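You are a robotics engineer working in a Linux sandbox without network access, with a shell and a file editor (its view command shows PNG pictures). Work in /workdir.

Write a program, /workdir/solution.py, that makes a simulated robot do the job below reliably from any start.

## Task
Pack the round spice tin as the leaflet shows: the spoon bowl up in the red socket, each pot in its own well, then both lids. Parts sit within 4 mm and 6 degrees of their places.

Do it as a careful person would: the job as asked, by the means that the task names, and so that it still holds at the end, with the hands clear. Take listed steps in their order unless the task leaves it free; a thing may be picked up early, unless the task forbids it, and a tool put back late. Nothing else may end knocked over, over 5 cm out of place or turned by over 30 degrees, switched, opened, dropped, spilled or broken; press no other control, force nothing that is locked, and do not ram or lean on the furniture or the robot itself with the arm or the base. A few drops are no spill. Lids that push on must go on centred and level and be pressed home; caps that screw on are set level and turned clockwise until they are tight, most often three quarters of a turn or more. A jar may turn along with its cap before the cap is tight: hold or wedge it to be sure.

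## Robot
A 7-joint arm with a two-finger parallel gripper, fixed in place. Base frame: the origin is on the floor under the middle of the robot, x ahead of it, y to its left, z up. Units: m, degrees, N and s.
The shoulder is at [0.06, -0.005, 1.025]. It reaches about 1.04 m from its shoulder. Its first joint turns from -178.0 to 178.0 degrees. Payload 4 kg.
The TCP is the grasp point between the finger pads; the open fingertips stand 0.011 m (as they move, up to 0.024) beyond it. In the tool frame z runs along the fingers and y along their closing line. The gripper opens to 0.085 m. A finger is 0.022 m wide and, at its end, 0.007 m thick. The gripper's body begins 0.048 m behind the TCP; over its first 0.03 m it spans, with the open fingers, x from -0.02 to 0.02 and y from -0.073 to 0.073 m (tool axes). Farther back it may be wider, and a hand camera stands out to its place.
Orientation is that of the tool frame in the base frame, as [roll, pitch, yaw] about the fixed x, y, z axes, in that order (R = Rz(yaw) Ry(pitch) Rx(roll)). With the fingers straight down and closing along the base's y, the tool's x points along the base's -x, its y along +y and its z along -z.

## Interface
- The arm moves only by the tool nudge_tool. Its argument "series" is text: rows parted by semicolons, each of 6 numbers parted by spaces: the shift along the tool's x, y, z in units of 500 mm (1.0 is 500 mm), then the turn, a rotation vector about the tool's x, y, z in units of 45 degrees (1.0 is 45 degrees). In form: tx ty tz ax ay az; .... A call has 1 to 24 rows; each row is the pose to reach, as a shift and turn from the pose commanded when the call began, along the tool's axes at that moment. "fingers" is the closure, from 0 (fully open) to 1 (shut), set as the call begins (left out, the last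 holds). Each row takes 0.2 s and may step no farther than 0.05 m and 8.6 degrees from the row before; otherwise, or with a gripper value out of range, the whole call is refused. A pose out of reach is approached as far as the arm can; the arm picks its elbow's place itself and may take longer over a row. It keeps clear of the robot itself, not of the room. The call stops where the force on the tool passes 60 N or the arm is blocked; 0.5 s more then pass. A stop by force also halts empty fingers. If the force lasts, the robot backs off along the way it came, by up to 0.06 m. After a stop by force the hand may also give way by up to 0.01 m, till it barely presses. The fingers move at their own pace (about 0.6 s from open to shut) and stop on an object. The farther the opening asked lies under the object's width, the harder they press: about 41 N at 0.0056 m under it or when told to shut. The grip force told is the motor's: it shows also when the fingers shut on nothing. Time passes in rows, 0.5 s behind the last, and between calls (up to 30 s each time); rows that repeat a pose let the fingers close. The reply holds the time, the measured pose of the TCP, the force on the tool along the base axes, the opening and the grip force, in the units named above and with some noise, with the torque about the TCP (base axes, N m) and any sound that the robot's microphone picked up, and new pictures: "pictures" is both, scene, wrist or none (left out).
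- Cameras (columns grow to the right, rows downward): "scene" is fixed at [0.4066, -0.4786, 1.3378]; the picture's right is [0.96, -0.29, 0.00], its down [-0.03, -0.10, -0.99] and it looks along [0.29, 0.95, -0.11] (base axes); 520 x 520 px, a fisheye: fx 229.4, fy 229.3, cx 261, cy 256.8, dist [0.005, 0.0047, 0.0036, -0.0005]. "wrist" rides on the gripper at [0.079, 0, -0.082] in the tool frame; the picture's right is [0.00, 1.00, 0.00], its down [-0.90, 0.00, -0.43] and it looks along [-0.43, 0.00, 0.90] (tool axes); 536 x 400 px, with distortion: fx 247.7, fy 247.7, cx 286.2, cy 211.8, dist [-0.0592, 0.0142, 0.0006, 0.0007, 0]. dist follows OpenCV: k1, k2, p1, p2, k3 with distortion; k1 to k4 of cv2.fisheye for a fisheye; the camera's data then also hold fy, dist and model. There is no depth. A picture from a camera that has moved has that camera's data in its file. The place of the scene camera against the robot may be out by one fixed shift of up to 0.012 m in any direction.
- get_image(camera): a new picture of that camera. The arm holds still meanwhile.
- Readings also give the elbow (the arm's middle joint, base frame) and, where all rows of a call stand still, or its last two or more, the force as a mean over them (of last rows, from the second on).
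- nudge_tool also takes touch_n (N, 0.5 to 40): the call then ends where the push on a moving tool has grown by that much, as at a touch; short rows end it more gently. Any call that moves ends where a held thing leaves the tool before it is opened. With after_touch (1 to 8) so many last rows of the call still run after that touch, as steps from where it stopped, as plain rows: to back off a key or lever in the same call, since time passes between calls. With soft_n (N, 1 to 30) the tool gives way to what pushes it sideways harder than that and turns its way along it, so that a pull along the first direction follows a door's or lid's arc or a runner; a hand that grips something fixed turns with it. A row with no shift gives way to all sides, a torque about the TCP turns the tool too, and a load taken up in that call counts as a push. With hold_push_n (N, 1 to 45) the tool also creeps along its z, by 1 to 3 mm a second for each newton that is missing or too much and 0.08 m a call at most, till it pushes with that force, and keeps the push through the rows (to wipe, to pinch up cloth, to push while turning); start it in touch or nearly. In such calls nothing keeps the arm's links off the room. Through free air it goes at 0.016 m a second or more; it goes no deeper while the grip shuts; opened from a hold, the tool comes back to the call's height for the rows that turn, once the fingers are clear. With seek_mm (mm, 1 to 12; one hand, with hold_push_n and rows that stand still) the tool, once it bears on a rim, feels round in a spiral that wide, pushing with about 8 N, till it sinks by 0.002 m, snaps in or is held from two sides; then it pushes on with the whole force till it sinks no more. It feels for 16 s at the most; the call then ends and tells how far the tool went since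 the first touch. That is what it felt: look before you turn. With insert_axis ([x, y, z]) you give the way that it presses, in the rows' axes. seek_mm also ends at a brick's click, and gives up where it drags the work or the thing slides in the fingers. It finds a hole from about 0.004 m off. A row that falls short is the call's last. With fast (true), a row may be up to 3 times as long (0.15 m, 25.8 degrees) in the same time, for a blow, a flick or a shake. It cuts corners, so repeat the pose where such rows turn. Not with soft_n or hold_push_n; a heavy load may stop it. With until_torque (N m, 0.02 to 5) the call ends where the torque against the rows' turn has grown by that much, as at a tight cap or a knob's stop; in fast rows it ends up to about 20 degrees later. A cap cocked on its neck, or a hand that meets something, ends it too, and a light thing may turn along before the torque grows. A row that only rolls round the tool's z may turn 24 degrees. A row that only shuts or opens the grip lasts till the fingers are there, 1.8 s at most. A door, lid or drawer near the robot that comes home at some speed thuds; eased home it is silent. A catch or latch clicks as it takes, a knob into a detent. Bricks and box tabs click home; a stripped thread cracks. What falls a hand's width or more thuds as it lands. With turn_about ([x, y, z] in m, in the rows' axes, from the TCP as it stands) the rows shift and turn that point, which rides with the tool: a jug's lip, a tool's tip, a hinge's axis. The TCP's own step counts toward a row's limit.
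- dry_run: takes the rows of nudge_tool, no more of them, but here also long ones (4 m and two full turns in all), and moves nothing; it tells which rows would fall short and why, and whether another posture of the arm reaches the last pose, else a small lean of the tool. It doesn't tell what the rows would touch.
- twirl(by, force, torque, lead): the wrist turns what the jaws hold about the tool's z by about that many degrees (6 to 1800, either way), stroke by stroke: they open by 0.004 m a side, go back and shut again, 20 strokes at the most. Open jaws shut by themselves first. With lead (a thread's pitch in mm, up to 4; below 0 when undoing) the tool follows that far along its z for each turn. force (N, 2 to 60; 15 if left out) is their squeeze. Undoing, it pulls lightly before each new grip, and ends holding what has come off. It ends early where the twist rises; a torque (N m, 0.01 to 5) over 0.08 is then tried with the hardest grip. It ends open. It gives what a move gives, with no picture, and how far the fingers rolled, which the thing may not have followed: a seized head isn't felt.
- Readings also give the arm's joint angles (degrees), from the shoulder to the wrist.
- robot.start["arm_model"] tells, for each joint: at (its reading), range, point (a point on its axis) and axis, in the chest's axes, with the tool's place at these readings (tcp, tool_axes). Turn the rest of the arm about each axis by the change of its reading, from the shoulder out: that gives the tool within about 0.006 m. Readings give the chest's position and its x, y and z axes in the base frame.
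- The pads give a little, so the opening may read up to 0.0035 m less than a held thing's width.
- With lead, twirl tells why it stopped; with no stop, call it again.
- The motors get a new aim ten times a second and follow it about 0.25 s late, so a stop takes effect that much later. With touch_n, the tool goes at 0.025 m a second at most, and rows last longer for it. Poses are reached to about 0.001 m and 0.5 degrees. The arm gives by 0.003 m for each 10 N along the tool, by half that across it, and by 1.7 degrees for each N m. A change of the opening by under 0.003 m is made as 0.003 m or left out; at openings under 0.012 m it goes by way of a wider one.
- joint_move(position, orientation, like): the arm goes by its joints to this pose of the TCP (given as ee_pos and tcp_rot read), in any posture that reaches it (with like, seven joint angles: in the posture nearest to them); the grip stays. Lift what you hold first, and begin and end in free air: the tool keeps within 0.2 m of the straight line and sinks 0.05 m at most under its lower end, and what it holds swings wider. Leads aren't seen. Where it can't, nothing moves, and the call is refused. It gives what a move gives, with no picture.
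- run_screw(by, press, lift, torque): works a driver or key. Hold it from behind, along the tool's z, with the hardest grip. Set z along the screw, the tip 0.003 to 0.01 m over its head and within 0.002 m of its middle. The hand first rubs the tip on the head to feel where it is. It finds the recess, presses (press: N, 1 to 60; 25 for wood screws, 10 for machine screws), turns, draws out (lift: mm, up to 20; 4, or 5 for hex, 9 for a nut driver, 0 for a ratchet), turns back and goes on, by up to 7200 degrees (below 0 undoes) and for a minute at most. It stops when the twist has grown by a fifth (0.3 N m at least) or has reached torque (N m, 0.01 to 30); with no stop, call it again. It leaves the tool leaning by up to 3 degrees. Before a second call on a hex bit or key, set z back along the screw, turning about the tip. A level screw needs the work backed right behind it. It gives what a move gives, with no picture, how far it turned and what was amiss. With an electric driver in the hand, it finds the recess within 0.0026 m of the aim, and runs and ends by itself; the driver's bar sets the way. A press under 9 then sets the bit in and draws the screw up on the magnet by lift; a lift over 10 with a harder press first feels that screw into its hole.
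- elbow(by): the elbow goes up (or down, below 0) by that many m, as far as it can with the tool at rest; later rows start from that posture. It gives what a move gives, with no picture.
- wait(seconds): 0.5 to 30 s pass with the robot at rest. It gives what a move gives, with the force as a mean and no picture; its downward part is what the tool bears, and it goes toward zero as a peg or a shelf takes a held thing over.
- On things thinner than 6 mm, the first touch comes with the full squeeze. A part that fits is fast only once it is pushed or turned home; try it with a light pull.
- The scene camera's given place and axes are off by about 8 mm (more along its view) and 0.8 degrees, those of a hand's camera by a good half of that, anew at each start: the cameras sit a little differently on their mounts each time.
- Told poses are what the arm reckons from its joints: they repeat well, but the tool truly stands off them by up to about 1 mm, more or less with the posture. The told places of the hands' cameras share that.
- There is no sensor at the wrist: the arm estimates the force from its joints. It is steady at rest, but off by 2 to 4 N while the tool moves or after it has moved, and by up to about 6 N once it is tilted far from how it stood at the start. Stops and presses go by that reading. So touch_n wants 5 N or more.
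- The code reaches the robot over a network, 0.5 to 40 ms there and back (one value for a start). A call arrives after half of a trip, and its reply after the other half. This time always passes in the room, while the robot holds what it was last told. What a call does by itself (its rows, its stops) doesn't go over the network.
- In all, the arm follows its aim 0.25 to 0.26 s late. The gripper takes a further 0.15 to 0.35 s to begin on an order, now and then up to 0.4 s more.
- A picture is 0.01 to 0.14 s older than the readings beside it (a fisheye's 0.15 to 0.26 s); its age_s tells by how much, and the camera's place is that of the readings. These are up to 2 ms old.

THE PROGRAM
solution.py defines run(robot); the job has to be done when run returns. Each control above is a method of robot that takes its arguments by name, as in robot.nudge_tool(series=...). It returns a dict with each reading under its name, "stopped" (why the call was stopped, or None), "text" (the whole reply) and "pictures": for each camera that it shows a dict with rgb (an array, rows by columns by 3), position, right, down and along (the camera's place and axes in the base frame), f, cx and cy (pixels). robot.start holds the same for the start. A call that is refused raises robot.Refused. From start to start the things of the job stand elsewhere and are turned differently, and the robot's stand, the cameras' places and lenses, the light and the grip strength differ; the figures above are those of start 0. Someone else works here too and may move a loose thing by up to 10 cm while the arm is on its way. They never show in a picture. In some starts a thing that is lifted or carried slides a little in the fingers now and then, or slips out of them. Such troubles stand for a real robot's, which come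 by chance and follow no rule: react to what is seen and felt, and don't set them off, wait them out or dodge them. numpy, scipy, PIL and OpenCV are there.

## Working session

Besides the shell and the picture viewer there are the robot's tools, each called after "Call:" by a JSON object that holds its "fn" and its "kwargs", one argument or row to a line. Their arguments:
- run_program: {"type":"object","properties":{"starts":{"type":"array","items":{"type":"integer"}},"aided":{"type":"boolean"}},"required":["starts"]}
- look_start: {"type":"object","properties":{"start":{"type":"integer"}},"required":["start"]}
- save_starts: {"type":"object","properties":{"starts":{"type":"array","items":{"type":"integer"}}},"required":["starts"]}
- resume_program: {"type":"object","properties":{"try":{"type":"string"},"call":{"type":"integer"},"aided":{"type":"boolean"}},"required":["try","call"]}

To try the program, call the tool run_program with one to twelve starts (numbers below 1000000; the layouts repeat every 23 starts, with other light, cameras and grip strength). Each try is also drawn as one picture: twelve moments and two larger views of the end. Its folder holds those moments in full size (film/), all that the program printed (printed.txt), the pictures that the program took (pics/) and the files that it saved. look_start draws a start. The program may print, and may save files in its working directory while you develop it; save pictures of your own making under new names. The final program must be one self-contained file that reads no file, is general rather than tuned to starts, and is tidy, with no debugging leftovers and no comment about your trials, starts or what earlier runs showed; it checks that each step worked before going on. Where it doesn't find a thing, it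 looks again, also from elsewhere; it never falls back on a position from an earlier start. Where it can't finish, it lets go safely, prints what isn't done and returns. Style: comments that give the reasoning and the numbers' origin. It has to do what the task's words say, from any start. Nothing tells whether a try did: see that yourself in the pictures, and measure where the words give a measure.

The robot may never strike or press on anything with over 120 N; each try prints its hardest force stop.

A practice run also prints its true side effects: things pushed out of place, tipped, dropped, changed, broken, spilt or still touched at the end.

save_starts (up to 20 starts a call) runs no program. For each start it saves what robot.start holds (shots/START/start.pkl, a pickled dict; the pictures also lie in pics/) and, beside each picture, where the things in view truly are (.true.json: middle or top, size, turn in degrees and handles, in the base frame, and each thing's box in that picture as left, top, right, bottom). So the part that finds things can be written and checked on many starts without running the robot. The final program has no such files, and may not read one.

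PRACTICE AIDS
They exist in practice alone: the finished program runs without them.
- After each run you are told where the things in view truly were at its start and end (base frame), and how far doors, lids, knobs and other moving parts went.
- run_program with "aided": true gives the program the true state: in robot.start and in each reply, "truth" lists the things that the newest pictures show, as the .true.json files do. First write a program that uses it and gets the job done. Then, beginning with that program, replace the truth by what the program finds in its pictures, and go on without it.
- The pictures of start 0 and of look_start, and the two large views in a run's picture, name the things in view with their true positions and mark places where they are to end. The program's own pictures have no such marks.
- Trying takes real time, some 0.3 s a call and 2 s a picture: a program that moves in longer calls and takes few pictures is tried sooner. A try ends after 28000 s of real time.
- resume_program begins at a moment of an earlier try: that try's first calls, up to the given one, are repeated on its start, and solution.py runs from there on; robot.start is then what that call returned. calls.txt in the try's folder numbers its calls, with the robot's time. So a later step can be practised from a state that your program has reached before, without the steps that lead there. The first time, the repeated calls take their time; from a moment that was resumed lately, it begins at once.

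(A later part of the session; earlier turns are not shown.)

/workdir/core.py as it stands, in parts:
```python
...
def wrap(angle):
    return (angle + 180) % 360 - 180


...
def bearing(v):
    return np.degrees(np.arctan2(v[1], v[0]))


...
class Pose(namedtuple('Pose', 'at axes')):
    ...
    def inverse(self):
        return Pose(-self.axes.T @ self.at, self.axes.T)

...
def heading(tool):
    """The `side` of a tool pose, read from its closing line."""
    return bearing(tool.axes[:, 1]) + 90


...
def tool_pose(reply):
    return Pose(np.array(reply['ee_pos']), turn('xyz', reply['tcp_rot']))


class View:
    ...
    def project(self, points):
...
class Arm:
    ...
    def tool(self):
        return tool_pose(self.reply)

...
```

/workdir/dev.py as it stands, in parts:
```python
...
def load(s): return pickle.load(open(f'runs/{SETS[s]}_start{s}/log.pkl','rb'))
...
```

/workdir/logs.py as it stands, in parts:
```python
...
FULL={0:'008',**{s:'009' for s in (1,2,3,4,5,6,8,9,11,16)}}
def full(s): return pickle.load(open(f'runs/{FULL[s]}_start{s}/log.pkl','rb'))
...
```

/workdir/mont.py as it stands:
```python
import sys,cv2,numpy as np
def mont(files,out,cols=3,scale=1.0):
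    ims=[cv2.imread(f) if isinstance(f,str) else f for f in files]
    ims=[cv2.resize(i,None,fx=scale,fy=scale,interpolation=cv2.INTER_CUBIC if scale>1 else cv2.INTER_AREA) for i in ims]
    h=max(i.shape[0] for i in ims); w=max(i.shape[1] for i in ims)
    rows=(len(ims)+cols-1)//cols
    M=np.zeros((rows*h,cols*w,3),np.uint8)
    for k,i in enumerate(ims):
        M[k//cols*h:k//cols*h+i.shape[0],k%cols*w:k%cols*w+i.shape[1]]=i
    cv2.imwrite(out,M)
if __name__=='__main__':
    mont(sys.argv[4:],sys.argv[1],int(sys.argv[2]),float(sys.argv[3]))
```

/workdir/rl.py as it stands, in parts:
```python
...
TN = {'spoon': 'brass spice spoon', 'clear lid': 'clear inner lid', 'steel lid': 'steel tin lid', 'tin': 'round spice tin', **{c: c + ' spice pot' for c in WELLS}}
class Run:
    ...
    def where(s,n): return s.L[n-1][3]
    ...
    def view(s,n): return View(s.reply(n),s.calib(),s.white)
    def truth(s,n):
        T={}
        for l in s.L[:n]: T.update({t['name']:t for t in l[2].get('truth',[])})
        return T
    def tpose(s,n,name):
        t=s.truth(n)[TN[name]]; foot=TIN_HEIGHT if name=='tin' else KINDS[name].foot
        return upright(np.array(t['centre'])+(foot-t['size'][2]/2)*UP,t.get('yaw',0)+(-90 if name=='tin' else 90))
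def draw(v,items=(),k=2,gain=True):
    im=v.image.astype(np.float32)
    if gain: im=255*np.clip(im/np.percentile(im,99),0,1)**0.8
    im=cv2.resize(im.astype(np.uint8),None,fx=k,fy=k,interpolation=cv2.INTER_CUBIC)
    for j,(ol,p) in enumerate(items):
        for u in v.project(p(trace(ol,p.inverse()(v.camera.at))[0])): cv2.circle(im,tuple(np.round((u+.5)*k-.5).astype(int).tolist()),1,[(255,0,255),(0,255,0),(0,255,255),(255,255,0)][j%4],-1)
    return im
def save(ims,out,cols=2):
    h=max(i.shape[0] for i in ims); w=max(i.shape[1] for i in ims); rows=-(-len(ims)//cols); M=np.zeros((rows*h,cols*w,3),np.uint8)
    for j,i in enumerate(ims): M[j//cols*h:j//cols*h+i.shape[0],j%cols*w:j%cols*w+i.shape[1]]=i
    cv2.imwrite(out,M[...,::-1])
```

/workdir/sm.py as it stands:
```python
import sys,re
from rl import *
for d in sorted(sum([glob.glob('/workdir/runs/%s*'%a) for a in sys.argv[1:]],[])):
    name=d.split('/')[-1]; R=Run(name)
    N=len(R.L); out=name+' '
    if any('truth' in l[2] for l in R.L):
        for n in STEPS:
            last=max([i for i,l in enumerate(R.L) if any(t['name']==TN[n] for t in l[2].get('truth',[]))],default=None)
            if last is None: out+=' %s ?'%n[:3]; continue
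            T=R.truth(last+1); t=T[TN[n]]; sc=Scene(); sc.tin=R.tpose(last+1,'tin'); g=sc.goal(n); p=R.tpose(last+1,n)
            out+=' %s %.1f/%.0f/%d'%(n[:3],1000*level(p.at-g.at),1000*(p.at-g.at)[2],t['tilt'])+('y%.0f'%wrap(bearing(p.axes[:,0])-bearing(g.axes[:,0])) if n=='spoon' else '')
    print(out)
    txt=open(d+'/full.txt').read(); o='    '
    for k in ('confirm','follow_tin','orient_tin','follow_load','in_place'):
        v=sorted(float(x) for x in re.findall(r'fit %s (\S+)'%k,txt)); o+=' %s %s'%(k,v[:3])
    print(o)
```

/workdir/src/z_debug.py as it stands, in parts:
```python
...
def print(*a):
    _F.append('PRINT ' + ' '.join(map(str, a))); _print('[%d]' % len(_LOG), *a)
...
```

View /workdir/v/a.png

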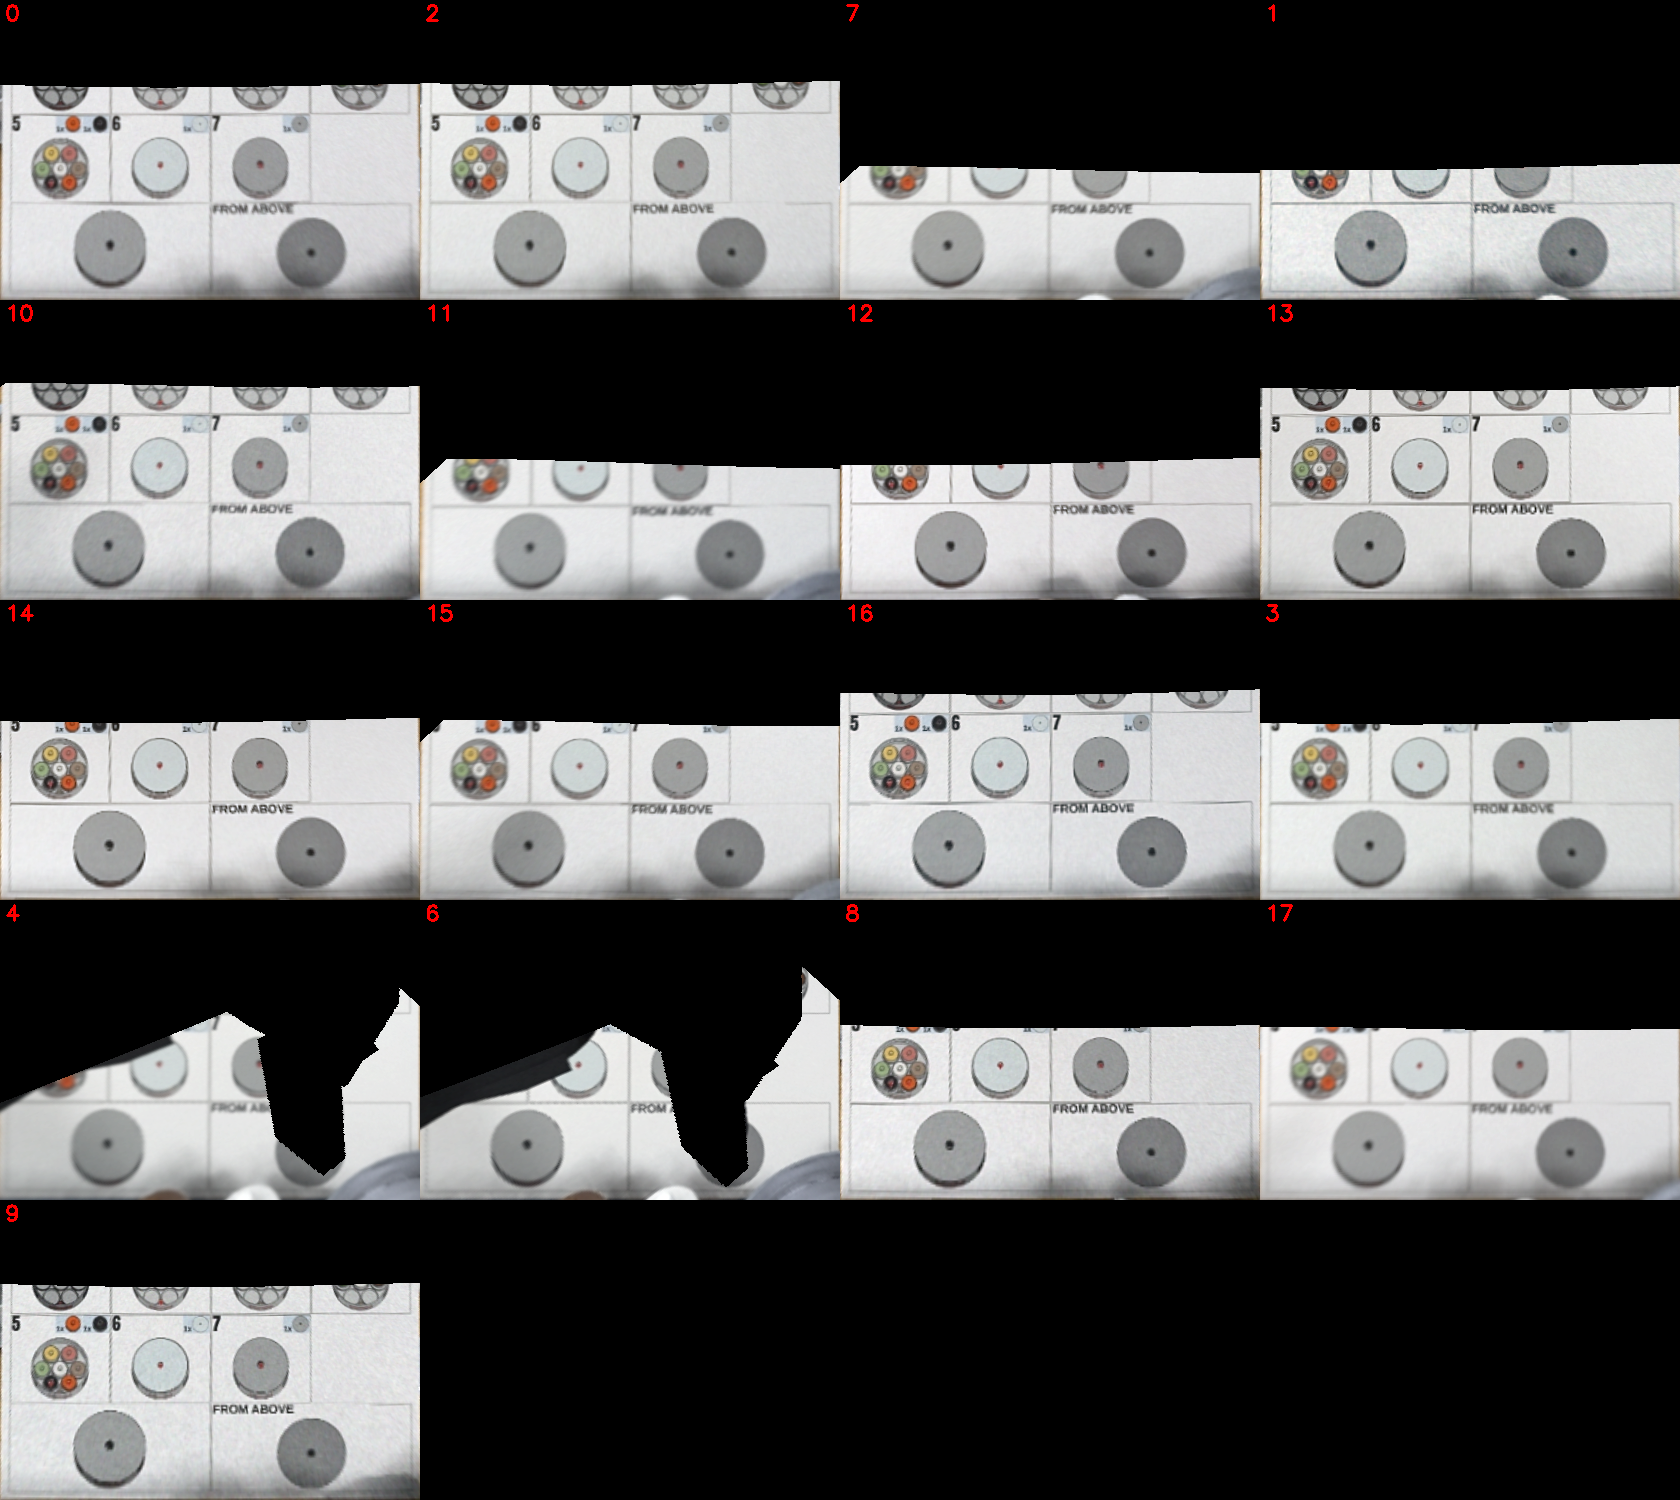

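```bash
cd /workdir && grep -l "left the tool" runs/*/full.txt runs/*/printed.txt 2>/dev/null; for r in 014_start4 014_start6 015_start13; do echo == $r; grep -B8 -A14 "left the tool" runs/$r/full.txt | cut -c1-200; done
```

```text
runs/014_start4/full.txt
runs/014_start6/full.txt
runs/015_start13/full.txt
== 014_start4
   plan_grasp yellow lean 0 twist 0 gap 0.037
46 pick>move t111.3 [0.5683, -0.1186, 0.9618] gap36.9 F[0.6, -0.4, 1.5]   
47 pick>move t113.1 [0.5668, -0.1191, 0.8831] gap36.9 F[0.5, 0.5, 1.6]   PIC
      fit confirm 0.68 [ 0.2 -0.1 -0.5] [0. 0. 0.]
   confirm yellow True [-0.3  0.1 -0.4] tilt 0/0
48 pick>move t114.1 [0.5678, -0.1184, 0.8745] gap36.9 F[1.2, 0.2, 1.6]   
49 pick>feel t116.2 [0.5679, -0.1192, 0.853] gap36.9 F[1.1, 0.0, 0.2]   
50 pick>grip>fingers t118.2 [0.5678, -0.1192, 0.8529] gap14.8 F[0.9, 0.0, 0.1]   
51 pick>lift>move t119.4 [0.5671, -0.1193, 0.9208] gap0.0 F[-0.6, -0.2, 0.0] stopped in row 4: the held thing left the tool; the commanded pose is now the measured one  
PRINT yellow: it slipped out of the fingers
52 recover>fingers t121.3 [0.5673, -0.1193, 0.9207] gap23.9 F[-0.7, -0.1, 0.2]   
53 pick>locate>look_down>move t122.7 [0.5128, -0.1068, 0.969] gap85.1 F[-0.4, 0.4, 1.5]   PIC
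   find yellow True [-0.5 -0.   0.3] tilt 0/0
   plan_grasp yellow lean 0 twist 0 gap 0.037
54 pick>move t125.0 [0.5696, -0.1201, 0.9608] gap36.9 F[0.3, 1.0, 0.0]   
55 pick>move t126.7 [0.5691, -0.1217, 0.8843] gap36.9 F[0.2, 0.8, 1.2]   PIC
      fit confirm 0.68 [ 0.4 -0.1 -0.9] [0. 0. 0.]
   confirm yellow True [-0.1 -0.1 -0.6] tilt 0/0
56 pick>move t127.7 [0.5705, -0.1209, 0.8742] gap36.9 F[-0.6, 1.0, 0.8]   
57 pick>feel t129.9 [0.5702, -0.121, 0.8519] gap36.9 F[-0.3, 0.6, 1.4]   
58 pick>grip>fingers t131.8 [0.5702, -0.1211, 0.853] gap14.8 F[-0.1, 0.0, 1.5]   
59 pick>lift>move t133.8 [0.5706, -0.1207, 0.9619] gap14.8 F[0.5, 0.9, 1.2]   
60 place>line_up>move t135.9 [0.7213, 0.0539, 0.9606] gap14.8 F[0.0, 0.6, 0.9]   PIC
== 014_start6
   plan_grasp steel lid lean 25 twist 0 gap 0.046
150 pick>move t322.3 [0.665, -0.3386, 0.9413] gap46.4 F[1.5, -3.2, -1.3]   
151 pick>move t324.0 [0.6658, -0.339, 0.8639] gap46.4 F[-0.2, -1.4, -0.1]   PIC
      fit confirm 0.79 [-0.1 -0.2 -0. ] [0. 0. 0.]
   confirm steel lid True [-0.5 -0.6  0.6] tilt 0/0
152 pick>move t325.0 [0.6646, -0.339, 0.8566] gap46.4 F[0.7, -1.7, 0.5]   
153 pick>feel t327.1 [0.6652, -0.3388, 0.8332] gap46.4 F[1.2, -1.7, -0.2]   
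154 pick>grip>fingers t329.3 [0.6653, -0.3394, 0.8342] gap23.9 F[1.6, -1.9, -0.3]   
155 pick>lift>move t330.6 [0.6655, -0.3393, 0.8999] gap0.0 F[1.0, -3.7, 0.3] stopped in row 4: the held thing left the tool; the commanded pose is now the measured one  
PRINT steel lid: it slipped out of the fingers
156 recover>fingers t332.5 [0.6656, -0.3394, 0.9] gap23.9 F[1.2, -3.8, 0.1]   
157 recover>lift>move t333.6 [0.6655, -0.3393, 0.924] gap23.9 F[0.4, -1.5, -3.2]   
158 pick>locate>look_down>move t335.4 [0.6204, -0.3144, 0.9422] gap85.1 F[2.6, -1.8, -1.0]   PIC
   find steel lid True [ 0.  -0.3  0.2] tilt 0/0
   plan_grasp steel lid lean 25 twist -0 gap 0.046
159 pick>move t337.3 [0.6648, -0.3406, 0.9412] gap46.4 F[1.3, -3.1, 0.5]   
160 pick>move t339.0 [0.6641, -0.3397, 0.863] gap46.4 F[1.0, -3.6, -2.2]   PIC
      fit confirm 0.80 [-0.1 -0.   0.2] [0. 0. 0.]
   confirm steel lid True [-0.1 -0.3  0.4] tilt 0/0
161 pick>move t340.0 [0.6643, -0.3402, 0.8558] gap46.4 F[0.7, -2.8, -1.0]   
162 pick>feel t342.1 [0.665, -0.3397, 0.8337] gap46.4 F[0.8, -2.4, -0.7]   
163 pick>grip>fingers t344.2 [0.665, -0.3395, 0.8336] gap23.9 F[0.5, -3.0, 0.4]   
164 pick>lift>move t346.2 [0.6649, -0.3398, 0.9411] gap23.9 F[0.5, -3.0, -1.8]   
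== 015_start13
   plan_grasp spoon lean 5 twist -24 gap 0.028
45 pick>move t104.0 [0.5114, 0.1967, 0.9631] gap28.4 F[-2.2, -1.5, 1.3]   
46 pick>move t105.5 [0.5115, 0.1965, 0.8892] gap28.4 F[-0.1, -1.3, 0.3]   PIC
      fit confirm 0.59 [ 0.1 -0.   0. ] [ 0.   0.  -0.9]
   confirm spoon True [-0.6 -1.2  0.1] tilt 0/2
47 pick>move t106.5 [0.5115, 0.1966, 0.8816] gap28.4 F[-0.9, -1.4, -0.3]   
48 pick>feel t108.7 [0.5119, 0.1972, 0.8591] gap28.4 F[-0.3, -2.6, 1.1]   
49 pick>grip>fingers t110.8 [0.5118, 0.1971, 0.8591] gap16.0 F[-0.7, -1.9, -1.0]   
50 pick>lift>move t112.7 [0.512, 0.1974, 0.9637] gap0.0 F[-1.4, -2.4, -0.5] stopped in row 7: the held thing left the tool; the commanded pose is now the measured one  
PRINT 2 it slipped out of the fingers
51 recover>fingers t114.6 [0.5121, 0.1974, 0.9635] gap24.0 F[-1.3, -2.2, -0.6]   
```

```bash
cd /workdir && grep -B3 -A3 "follow_load 0\.[12]" runs/014_start16/full.txt | cut -c1-200; cat logs.py
```

```text
50 pick>grip>fingers t118.8 [0.7082, 0.0513, 0.8452] gap15.0 F[1.4, 0.5, 0.4]   
51 pick>lift>move t120.7 [0.708, 0.0514, 0.9628] gap15.0 F[1.3, -0.2, -0.7]   
52 place>line_up>move t122.8 [0.6227, 0.2554, 0.9641] gap15.0 F[1.1, 0.0, 0.1]   PIC
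      fit follow_load 0.23 [-0.4  0.5  0. ] [0. 0. 0.]
      fit follow_load 0.46 [ 1.6 -0.4  4.8] [-0.7 -4.6 -0. ]
   follow_load yellow True [2.  1.3 3.1] tilt 4/5
      fit follow_tin 0.68 [-0.1  0.1 -0.3] [0. 0. 0.]
--
151 place>feel t324.9 [0.5623, 0.2209, 0.8931] gap16.0 F[0.9, 0.2, 1.6] stopped in row 10: the force on the tool changed by as much as was asked; the commanded pose now lies on the row's line, as far 
152 place>line_up>lift>move t326.0 [0.5616, 0.2205, 0.9292] gap16.0 F[-0.6, -0.8, -0.9]   
153 place>line_up>move t327.1 [0.5616, 0.2209, 0.9287] gap16.0 F[0.4, -0.6, -1.3]   PIC
      fit follow_load 0.19 [-2.  0. -0.] [0. 0. 0.]
      fit follow_load 0.63 [-3.7 -0.1  0.6] [-0.8  9.4  0. ]
   follow_load clear lid True [-0.1  0.   1.4] tilt 10/10
      fit follow_tin 0.75 [0.  0.  0.3] [0. 0. 0.]
--
166 pick>grip>fingers t350.0 [0.5525, -0.1509, 0.8356] gap23.5 F[-1.0, 0.7, 0.2]   
167 pick>lift>move t351.9 [0.5532, -0.1519, 0.9428] gap23.5 F[0.4, 1.2, -3.1]   
168 place>line_up>move t354.6 [0.5123, 0.1921, 0.944] gap23.5 F[-0.4, -1.3, -1.9]   PIC
      fit follow_load 0.11 [0.5 0.6 0. ] [0. 0. 0.]
      fit follow_load 0.77 [ 0.   0.1 -6.1] [-0.5  0.   0. ]
   follow_load steel lid True [0.7 0.8 2.1] tilt 0/0
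      fit follow_tin 0.78 [ 0.  -0.4  0. ] [0. 0. 0.]
import pickle,numpy as np
from scipy.spatial.transform import Rotation as Rot
FULL={0:'008',**{s:'009' for s in (1,2,3,4,5,6,8,9,11,16)}}
def full(s): return pickle.load(open(f'runs/{FULL[s]}_start{s}/log.pkl','rb'))
def tr(r): return {t['name']:t for t in r.get('truth',[])}
def tool(r): return np.array(r['ee_pos']),Rot.from_euler('xyz',r['tcp_rot'],degrees=True).as_matrix()
```

```bash
cd /workdir && sed -n '/^140 /,$p' runs/014_start16/full.txt | cut -c1-190
```

```text
140 pick>locate>look_down>move t304.9 [0.5317, 0.5634, 0.9358] gap85.3 F[-0.9, 0.2, -0.8]   PIC
   find clear lid True [0.4 0.6 0.9] tilt 0/0
   plan_grasp clear lid lean 20 twist 0 gap 0.038
141 pick>move t307.0 [0.5649, 0.6012, 0.9292] gap37.7 F[-0.3, 0.1, -0.7]   
142 pick>move t308.8 [0.5655, 0.6012, 0.8515] gap37.7 F[-0.2, -1.0, -1.8]   PIC
      fit confirm 0.88 [-0.3 -0.2  0.6] [0. 0. 0.]
   confirm clear lid True [0.  0.3 1.5] tilt 0/0
143 pick>move t309.8 [0.5651, 0.6016, 0.8435] gap37.7 F[-0.4, 0.2, 0.6]   
144 pick>feel t311.9 [0.5661, 0.6003, 0.8221] gap37.7 F[-1.1, -0.1, 0.8]   
145 pick>grip>fingers t314.0 [0.566, 0.6003, 0.8219] gap16.0 F[-0.9, -0.3, 1.0]   
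146 pick>lift>move t315.9 [0.5657, 0.6003, 0.9299] gap16.0 F[0.3, 0.2, -0.4]   
147 place>line_up>move t318.9 [0.566, 0.2224, 0.9287] gap16.0 F[1.4, 1.5, -1.8]   PIC
      fit follow_load 0.50 [-0.3  0.3 -0. ] [0. 0. 0.]
      fit follow_load 0.59 [ 1.7 -0.1  0.4] [ 0.1  2.4 -0. ]
   follow_load clear lid True [2.6 1.3 1.7] tilt 3/0
      fit follow_tin 0.74 [0.3 0.3 0. ] [0. 0. 0.]
   follow_tin True [0.4 0.3 1.3] tilt 0/0
148 place>move t319.9 [0.5614, 0.2215, 0.9294] gap16.0 F[0.5, 0.7, -1.9]   
149 place>feel t321.4 [0.5624, 0.2206, 0.9138] gap16.0 F[-1.4, -0.5, 0.0]   
150 place>move t322.3 [0.5614, 0.2211, 0.9131] gap16.0 F[-0.1, 0.3, 0.7]   
151 place>feel t324.9 [0.5623, 0.2209, 0.8931] gap16.0 F[0.9, 0.2, 1.6] stopped in row 10: the force on the tool changed by as much as was asked; the commanded pose now lies on the row's lin
152 place>line_up>lift>move t326.0 [0.5616, 0.2205, 0.9292] gap16.0 F[-0.6, -0.8, -0.9]   
153 place>line_up>move t327.1 [0.5616, 0.2209, 0.9287] gap16.0 F[0.4, -0.6, -1.3]   PIC
      fit follow_load 0.19 [-2.  0. -0.] [0. 0. 0.]
      fit follow_load 0.63 [-3.7 -0.1  0.6] [-0.8  9.4  0. ]
   follow_load clear lid True [-0.1  0.   1.4] tilt 10/10
      fit follow_tin 0.75 [0.  0.  0.3] [0. 0. 0.]
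   follow_tin True [0.3 0.2 1.3] tilt 0/0
154 place>move t328.3 [0.5619, 0.2195, 0.9282] gap16.0 F[0.9, 0.6, -2.7]   
155 place>feel t330.1 [0.5605, 0.2205, 0.9127] gap16.0 F[-0.7, 1.1, 0.9]   
156 place>move t330.9 [0.5617, 0.2199, 0.9111] gap16.0 F[-0.5, 0.2, 1.3]   
157 place>feel t334.1 [0.5616, 0.2204, 0.8844] gap16.0 F[-0.6, 0.5, 1.0] stopped in row 12: the force on the tool changed by as much as was asked; the commanded pose now lies on the row's li
158 place>let_go>fingers t336.0 [0.5617, 0.2203, 0.8845] gap22.8 F[-0.2, -0.1, 0.0]   
159 place>let_go>lift>move t337.1 [0.561, 0.2199, 0.9245] gap22.8 F[-1.3, 0.8, -0.2]   
160 check>look_down>move t338.6 [0.5173, 0.2017, 0.9482] gap85.3 F[1.9, 0.4, 0.7]   PIC
      fit in_place 0.82 [0.8 0.5 0. ] [0. 0. 0.]
   in_place clear lid True [0.1 0.7 1.8] tilt 0/0
161 pick>locate>look_down>move t341.4 [0.5043, -0.1371, 0.9443] gap85.3 F[0.4, 0.0, 1.4]   PIC
   find steel lid True [0.5 0.5 1.5] tilt 0/0
   plan_grasp steel lid lean 25 twist 0 gap 0.046
162 pick>move t343.3 [0.5529, -0.1511, 0.9428] gap46.2 F[-0.8, 1.2, -1.3]   
163 pick>move t345.0 [0.5527, -0.1507, 0.8641] gap46.2 F[0.3, 1.3, 2.1]   PIC
      fit confirm 0.80 [-0.3 -0.   0.3] [0. 0. 0.]
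   confirm steel lid True [0.2 0.5 1.8] tilt 0/0
164 pick>move t346.0 [0.5518, -0.151, 0.8571] gap46.2 F[2.4, -0.2, 1.6]   
165 pick>feel t348.1 [0.5526, -0.1509, 0.8355] gap46.2 F[-0.9, 0.7, 0.3]   
166 pick>grip>fingers t350.0 [0.5525, -0.1509, 0.8356] gap23.5 F[-1.0, 0.7, 0.2]   
167 pick>lift>move t351.9 [0.5532, -0.1519, 0.9428] gap23.5 F[0.4, 1.2, -3.1]   
168 place>line_up>move t354.6 [0.5123, 0.1921, 0.944] gap23.5 F[-0.4, -1.3, -1.9]   PIC
      fit follow_load 0.11 [0.5 0.6 0. ] [0. 0. 0.]
      fit follow_load 0.77 [ 0.   0.1 -6.1] [-0.5  0.   0. ]
   follow_load steel lid True [0.7 0.8 2.1] tilt 0/0
      fit follow_tin 0.78 [ 0.  -0.4  0. ] [0. 0. 0.]
   follow_tin True [0.3 0.6 1.3] tilt 0/0
169 place>move t355.9 [0.5633, 0.222, 0.9491] gap23.5 F[1.5, -1.6, -2.9]   
170 place>feel t357.4 [0.5643, 0.2225, 0.9342] gap23.5 F[0.3, 0.1, 0.0]   
171 place>move t358.3 [0.5643, 0.2217, 0.9326] gap23.5 F[-0.3, 1.5, 0.0]   
172 place>feel t360.3 [0.5648, 0.2225, 0.9197] gap23.5 F[-1.0, 0.5, 1.7] stopped in row 7: the force on the tool changed by as much as was asked; the commanded pose now lies on the row's lin
173 place>press>feel t363.9 [0.5658, 0.223, 0.9092] gap23.5 F[-2.7, -1.8, 0.7] stopped in row 15: the force on the tool changed by as much as was asked; the commanded pose now lies on the ro
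174 place>let_go>fingers t365.8 [0.5674, 0.2236, 0.9088] gap30.9 F[1.3, 0.2, 1.2]   
175 place>let_go>lift>move t366.7 [0.5674, 0.2236, 0.9245] gap31.3 F[-0.3, -2.2, -0.4]   
176 check>look_down>move t368.0 [0.517, 0.2014, 0.9482] gap85.3 F[1.4, 1.5, -0.2]   PIC
      fit in_place 0.73 [0.8 0.4 0. ] [0. 0. 0.]
   in_place steel lid True [0.2 0.1 1.3] tilt 0/0
PRINT The tin is packed and closed.
```

```bash
cd /workdir && cat > t13.py <<'E'
from logs import *
np.set_printoptions(precision=3,suppress=True,linewidth=200)
for s in FULL:
    d=full(s); L=d[1] if isinstance(d,tuple) else d
    for i,l in enumerate(L):
        r=l[2] if isinstance(l,tuple) else l
        if r.get('stopped') and 'left' in r['stopped']:
            print(s,i,[ (x[2]['time_s'],x[2]['ee_pos'],x[2]['finger_gap'],x[2]['stopped'],len(x[1].get('series','').split(';'))) for x in L[i-2:i+1]])
E
python t13.py; grep -n "PRINT" -B12 runs/015_start17/full.txt | cut -c1-190 | head -50; python sm.py 013 014 | grep -v confirm | cut -c1-60
```

```text
19-13 pick>locate>look_down>move t47.8 [0.6124, -0.1162, 0.9825] gap85.2 F[0.9, -1.5, -1.3]   PIC
20-   find spoon True [-0.3  1.1  0.1] tilt 0/2
21-   plan_grasp spoon lean 5 twist 11 gap 0.038
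22-14 pick>move t49.6 [0.6744, -0.1284, 0.9624] gap38.4 F[0.7, -0.1, 2.0]   
23-15 pick>move t51.1 [0.6752, -0.1276, 0.8897] gap38.4 F[1.0, 0.7, 1.9]   PIC
24-      fit confirm 0.38 [-0.8 -2.   0. ] [0. 0. 1.]
25-   confirm spoon True [-1.1 -0.9  0.1] tilt 0/2
26-16 pick>move t52.1 [0.6749, -0.1302, 0.8818] gap38.4 F[1.7, -0.8, 0.3]   
27-17 pick>feel t54.2 [0.6736, -0.1296, 0.8585] gap38.4 F[0.6, 2.3, 1.1]   
28-18 pick>grip>fingers t56.2 [0.6736, -0.1296, 0.8586] gap14.8 F[0.7, 2.4, 1.4]   
29-19 pick>lift>move t58.1 [0.6736, -0.1292, 0.9629] gap14.8 F[-0.2, 1.0, -2.0]   
30-20 place>line_up>move t60.0 [0.5453, 0.0233, 0.9621] gap2.9 F[0.0, 0.3, 0.4]   PIC
31:PRINT 0 it slipped out of the fingers
013_start0  spo 1.0/0/0y-1 red 0.5/-0/0 yel 0.5/-0/0 whi 0.0
013_start2  spo 0.5/0/0y-5 red 1.0/-0/0 yel 0.9/-0/0 whi 1.0
013_start7  spo 1.4/0/5y2 red 0.5/-0/0 yel 1.0/-0/0 whi 0.0/
014_start1  spo 3.8/0/7y-1 red 0.4/-0/0 yel 1.1/-0/0 whi 1.0
014_start10  spo 1.0/0/0y-1 red 1.3/-0/0 yel 0.5/-0/0 whi 1.
014_start11  spo 1.0/0/2y-4 red 0.5/-0/0 yel 0.5/-0/0 whi 1.
014_start12  spo 2.0/0/4y0 red 0.5/-0/0 yel 1.0/-0/0 whi 0.0
014_start13  spo 1.0/0/2y0 red 1.0/-0/0 yel 1.0/-0/0 whi 1.4
014_start14  spo 1.4/0/4y-1 red 0.5/-0/0 yel 0.5/-0/0 whi 1.
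014_start15  spo 1.0/0/4y-1 red 1.0/-0/0 yel 1.0/-0/0 whi 0.
014_start16  spo 1.0/0/3y-4 red 1.0/-0/0 yel 1.0/-0/0 whi 1.
014_start3  spo 1.4/0/4y0 red 0.5/-0/0 yel 1.5/-0/0 whi 0.0/
014_start4  spo 3.0/0/8y-4 red 1.3/-0/0 yel 0.5/-0/0 whi 1.0
014_start6  spo 1.0/0/2y0 red 0.5/-0/0 yel 0.5/-0/0 whi 1.0/
014_start8  spo 3.0/0/5y-1 red 0.5/-0/0 yel 1.0/-0/0 whi 0.0Traceback (most recent call last):
  File "/workdir/t13.py", line 6, in <module>
    r=l[2] if isinstance(l,tuple) else l
      ~^^^
IndexError: tuple index out of range
```

```bash
cd /workdir && for d in runs/013* runs/014*; do echo -n "$(basename $d) "; grep "pick>grip>fingers" $d/full.txt | awk '{printf "%s ", $7}'; echo; done; for d in runs/015*; do echo -n "$(basename $d) "; grep -E "pick>grip>fingers|line_up>move" $d/full.txt | awk '{printf "%s ", $7}'; echo; done
cat > t13.py <<'E'
from logs import *
np.set_printoptions(precision=3,suppress=True,linewidth=200)
for s in FULL:
    L=full(s)
    for i,l in enumerate(L):
        r=l[-1]
        if isinstance(r,dict) and r.get('stopped') and 'left' in r['stopped']:
            print(s,i,[ (x[-1].get('time_s'),x[-1].get('ee_pos'),x[-1].get('finger_gap'),x[-1].get('stopped')) for x in L[i-2:i+1]])
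print(type(L[3]),[type(x) for x in L[3]])
E
python t13.py
```

```text
013_start0 gap15.9 gap14.8 gap14.8 gap14.8 gap14.8 gap14.8 gap14.8 gap14.8 gap15.9 gap23.7 
013_start2 gap16.1 gap14.9 gap14.9 gap14.9 gap14.9 gap14.9 gap14.9 gap14.9 gap16.1 gap23.9 
013_start7 gap15.9 gap15.9 gap14.8 gap14.8 gap14.8 gap14.8 gap14.8 gap14.8 gap14.8 gap15.9 gap24.1 
014_start1 gap15.9 gap14.8 gap14.8 gap14.8 gap14.8 gap14.8 gap14.8 gap14.8 gap15.7 gap23.5 
014_start10 gap16.0 gap14.8 gap14.8 gap14.8 gap14.8 gap14.8 gap14.8 gap14.8 gap16.0 gap23.5 
014_start11 gap14.8 gap14.8 gap14.8 gap14.8 gap14.8 gap14.8 gap14.8 gap14.8 gap15.8 gap23.8 
014_start12 gap16.0 gap14.8 gap14.8 gap14.8 gap14.8 gap14.8 gap14.8 gap14.8 gap15.6 gap24.0 
014_start13 gap16.0 gap14.8 gap14.8 gap14.8 gap14.8 gap14.8 gap14.8 gap14.8 gap16.0 gap24.0 
014_start14 gap14.7 gap14.7 gap14.7 gap14.7 gap14.7 gap14.7 gap14.7 gap14.7 gap15.7 gap24.0 
014_start15 gap14.9 gap14.9 gap14.9 gap14.9 gap14.9 gap14.9 gap14.9 gap14.9 gap16.1 gap23.9 
014_start16 gap16.0 gap15.0 gap15.0 gap15.0 gap15.0 gap15.0 gap15.0 gap15.0 gap16.0 gap23.5 
014_start3 gap16.0 gap14.8 gap14.8 gap14.8 gap14.8 gap14.8 gap14.8 gap14.8 gap16.0 gap23.7 
014_start4 gap16.0 gap14.8 gap14.8 gap14.8 gap14.8 gap14.8 gap14.8 gap14.8 gap14.8 gap15.6 gap23.9 
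014_start6 gap16.0 gap14.8 gap14.8 gap14.8 gap14.8 gap14.8 gap14.8 gap14.8 gap15.7 gap23.9 gap23.9 
014_start8 gap16.0 gap14.8 gap14.8 gap14.8 gap14.8 gap14.8 gap14.8 gap14.8 gap15.6 gap23.6 
015_start1 gap15.9 gap15.9 gap15.9 gap15.9 gap15.9 gap15.9 gap15.9 gap15.9 gap15.9 gap15.9 gap15.9 gap15.9 gap15.9 gap15.9 gap15.9 gap15.9 gap15.9 gap15.9 
015_start10 gap16.0 gap16.0 gap16.0 gap16.0 gap16.0 gap16.0 gap16.0 gap16.0 gap16.0 gap16.0 gap16.0 gap16.0 gap16.0 gap16.0 gap16.0 gap16.0 gap15.7 gap15.7 
015_start13 gap16.0 gap16.0 gap16.0 gap16.0 gap16.0 
015_start17 gap14.8 gap2.9 
015_start2 gap16.1 gap16.1 gap15.5 gap15.5 gap16.1 gap16.1 gap16.1 gap16.1 gap16.1 gap16.1 gap15.5 gap15.5 
015_start9 gap14.9 gap14.9 gap14.9 gap14.9 gap14.9 gap14.9 gap14.9 gap14.9 gap14.9 gap14.9 gap14.9 gap14.9 gap14.9 gap14.9 gap14.9 gap14.9 gap14.3 gap14.3 
4 52 [(120.3, [0.7366, 0.2551, 0.8556], 0.0369, None), (122.5, [0.7366, 0.2551, 0.8557], 0.0148, None), (123.9, [0.7359, 0.2559, 0.9439], 0.0, 'stopped in row 5: the held thing left the tool; the commanded pose is now the measured one')]
6 32 [(81.0, [0.7671, -0.1575, 0.856], 0.0367, None), (83.8, [0.7671, -0.1575, 0.8561], 0.0148, None), (85.2, [0.7668, -0.1581, 0.9341], 0.0, 'stopped in row 4: the held thing left the tool; the commanded pose is now the measured one')]
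6 42 [(101.2, [0.7411, 0.179, 0.8548], 0.0367, None), (103.1, [0.7411, 0.179, 0.8549], 0.0148, None), (104.4, [0.741, 0.1787, 0.9275], 0.0, 'stopped in row 4: the held thing left the tool; the commanded pose is now the measured one')]
6 93 [(220.5, [0.6669, 0.4032, 0.8187], 0.038, None), (222.4, [0.6668, 0.4032, 0.8189], 0.0157, None), (224.3, [0.6669, 0.4029, 0.9346], 0.0, 'stopped in row 7: the held thing left the tool; the commanded pose is now the measured one')]
<class 'tuple'> [<class 'str'>, <class 'dict'>]
```

```bash
cd /workdir && cat > t14.py <<'E'
from rl import *
R=Run('015_start17'); ims=[]
for n in (15,20):
    v=R.view(n); p=R.tpose(n,'spoon'); c=v.project(p.at); im=draw(v,[],4); x,y=(c*4).astype(int); ims.append(im[max(y-300,0):y+300,x-300:x+300])
R=Run('014_start4')
for n in R.pics:
    if 'place' in R.where(n) and n<27:
        v=R.view(n); p=R.tpose(n,'spoon'); c=v.project(p.at); im=draw(v,[],4); x,y=(c*4).astype(int); ims.append(im[max(y-300,0):y+300,x-300:x+300])
rest=R.truth(20)['spoon rest']; print(rest, R.truth(13)[TN['spoon']])
best=[]
for n in R.pics:
    if n>22:
        v=R.view(n); c=v.project(np.array(rest['centre'])); q=(np.array(rest['centre'])-v.camera.at)@v.camera.axes
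        if 60<c[0]<470 and 60<c[1]<340 and q[2]>0: best.append((np.linalg.norm(q),n,c))
for d,n,c in sorted(best)[:2]:
    im=draw(R.view(n),[],6); x,y=(c*6).astype(int); ims.append(im[y-300:y+300,x-300:x+300])
save(ims,'v/a.png',3)
E
python t14.py
```

```text
{'name': 'spoon rest', 'centre': [0.718, -0.128, 0.8], 'size': [0.04, 0.04, 0.022], 'yaw': -90.0, 'tilt': 0, 'foot_top_z': [0.789, 0.811]} {'name': 'brass spice spoon', 'centre': [0.718, -0.129, 0.822], 'size': [0.016, 0.005, 0.058], 'yaw': -90.0, 'tilt': 2, 'foot_top_z': [0.793, 0.851]}
```

View /workdir/v/a.png

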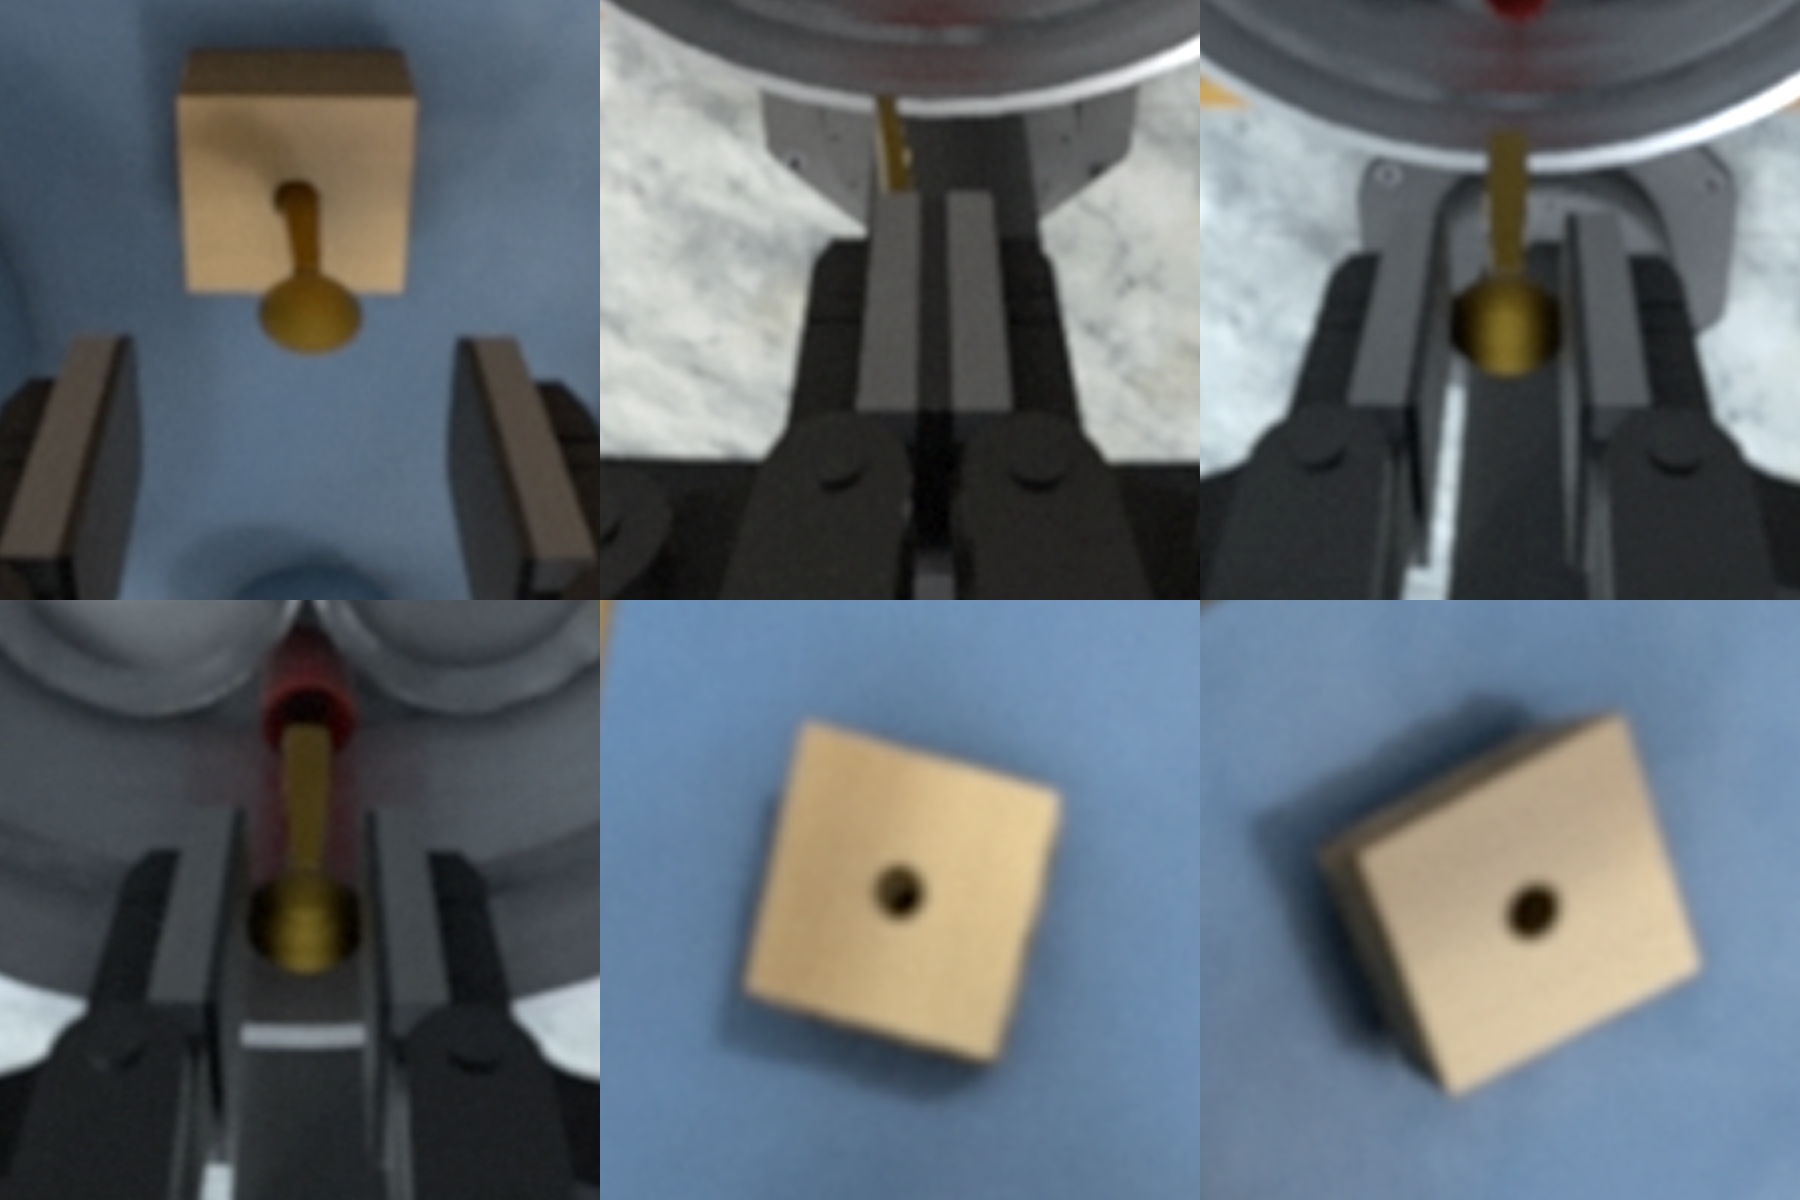

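```bash
cd /workdir && cat > t14.py <<'E'
from rl import *
import json
for s in range(23):
    T={}
    for c in ('scene','wrist'):
        d=json.load(open(f'shots/{s}/pics/000_{c}.true.json')); d=d if isinstance(d,list) else d.get('things',d)
        T.update({t['name']:t for t in d})
    sp=T.get(TN['spoon']); r=T.get('spoon rest'); t=T.get(TN['tin'])
    print(s,sp and (sp['size'],sp['centre'],sp['yaw'],sp['tilt']),r and (r['centre'],r['yaw']),t and (t['centre'],t['yaw']))
for nm in ('014_start11','014_start14','014_start15','014_start13','014_start12','015_start9','015_start17','014_start4'):
    R=Run(nm); n=[i+1 for i in range(len(R.L)) if 'grip' in R.where(i+1)][0]
    t=R.truth(n)[TN['spoon']]; p=R.tpose(n,'spoon'); tool=tool_pose(R.L[n-1][2])
    print(nm,R.L[n-1][2]['finger_gap'],R.L[n-1][2]['finger_force'],t['size'],(tool.inverse()@p).at*1000, wrap(bearing(p.axes[:,0])-heading(tool)),180-tool.tilt)
E
python t14.py
```

```text
0 ([0.016, 0.005, 0.058], [0.618, -0.029, 0.822], -90.0, 2) ([0.618, -0.028, 0.8], -90.0) ([0.568, 0.124, 0.832], -90.0)
1 ([0.016, 0.005, 0.058], [0.718, -0.079, 0.822], -90.0, 2) None ([0.624, 0.078, 0.832], -94.0)
2 ([0.016, 0.005, 0.058], [0.618, 0.021, 0.822], -90.0, 2) None ([0.53, 0.195, 0.832], 86.0)
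3 ([0.016, 0.005, 0.058], [0.668, 0.021, 0.822], -90.0, 2) ([0.668, 0.022, 0.8], -90.0) ([0.573, 0.175, 0.832], 3.0)
4 ([0.016, 0.005, 0.058], [0.718, -0.129, 0.822], -90.0, 2) ([0.718, -0.128, 0.8], -90.0) ([0.668, 0.024, 0.832], -90.0)
5 None None ([0.618, 0.124, 0.832], -90.0)
6 ([0.016, 0.005, 0.058], [0.718, -0.129, 0.822], -90.0, 2) None ([0.668, 0.024, 0.832], -90.0)
7 ([0.016, 0.005, 0.058], [0.718, -0.029, 0.822], -90.0, 2) None ([0.668, 0.124, 0.832], -90.0)
8 None None ([0.618, 0.174, 0.832], -90.0)
9 None ([0.618, 0.022, 0.8], -90.0) ([0.568, 0.174, 0.832], -90.0)
10 ([0.016, 0.005, 0.058], [0.618, -0.129, 0.822], -90.0, 2) ([0.618, -0.128, 0.8], -90.0) ([0.568, 0.024, 0.832], -90.0)
11 ([0.016, 0.005, 0.058], [0.718, -0.029, 0.822], -90.0, 2) ([0.718, -0.028, 0.8], -90.0) ([0.668, 0.124, 0.832], -90.0)
12 None None ([0.668, 0.074, 0.832], -90.0)
13 ([0.016, 0.005, 0.058], [0.618, 0.071, 0.822], -90.0, 2) None ([0.568, 0.224, 0.832], -90.0)
14 None None ([0.618, 0.124, 0.832], -90.0)
15 ([0.016, 0.005, 0.058], [0.668, -0.079, 0.822], -90.0, 2) ([0.668, -0.078, 0.8], -90.0) ([0.618, 0.074, 0.832], -90.0)
16 ([0.016, 0.005, 0.058], [0.618, 0.071, 0.822], -90.0, 2) None ([0.568, 0.224, 0.832], -90.0)
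17 ([0.016, 0.005, 0.058], [0.668, -0.129, 0.822], -90.0, 2) ([0.668, -0.128, 0.8], -90.0) ([0.618, 0.024, 0.832], -90.0)
18 None ([0.668, -0.128, 0.8], -90.0) ([0.618, 0.024, 0.832], -90.0)
19 ([0.016, 0.005, 0.058], [0.668, 0.071, 0.822], -90.0, 2) ([0.668, 0.072, 0.8], -90.0) ([0.618, 0.224, 0.832], -90.0)
20 None ([0.668, -0.128, 0.8], -90.0) ([0.618, 0.024, 0.832], -90.0)
21 ([0.016, 0.005, 0.058], [0.718, -0.029, 0.822], -90.0, 2) None ([0.668, 0.124, 0.832], -90.0)
22 ([0.016, 0.005, 0.058], [0.718, 0.021, 0.822], -90.0, 2) ([0.718, 0.022, 0.8], -90.0) ([0.644, 0.189, 0.832], 1.0)
014_start11 0.0148 40.2 [0.016, 0.005, 0.058] [-1.27 -0.94 16.7 ] -2.0 0.0
014_start14 0.0147 38.1 [0.016, 0.005, 0.058] [-3.81 -2.01 18.42] -1.1999999999999886 5.199999999999875
014_start15 0.0149 37.5 [0.016, 0.005, 0.058] [-4.03 -0.43 18.51] -1.3000000000000114 4.899999999999807
014_start13 0.016 23.9 [0.016, 0.005, 0.058] [-3.4  -1.09 18.96] 0.4914582990763847 4.901017813531354
014_start12 0.016 23.6 [0.016, 0.005, 0.058] [-4.3  -0.36 19.1 ] -0.30000000000001137 0.10000000000019327
015_start9 0.0149 42.7 [0.016, 0.005, 0.058] [-5.27  0.59 19.23] -3.0174312188098327 5.003988250304758
015_start17 0.0148 43.0 [0.016, 0.005, 0.058] [-4.04 -0.66 19.  ] -1.2836122321608059 4.7042438541883485
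014_start4 0.016 25.7 [0.016, 0.005, 0.058] [-1.99 -0.39 19.7 ] -1.6999999999999886 0.1999999999979707
```

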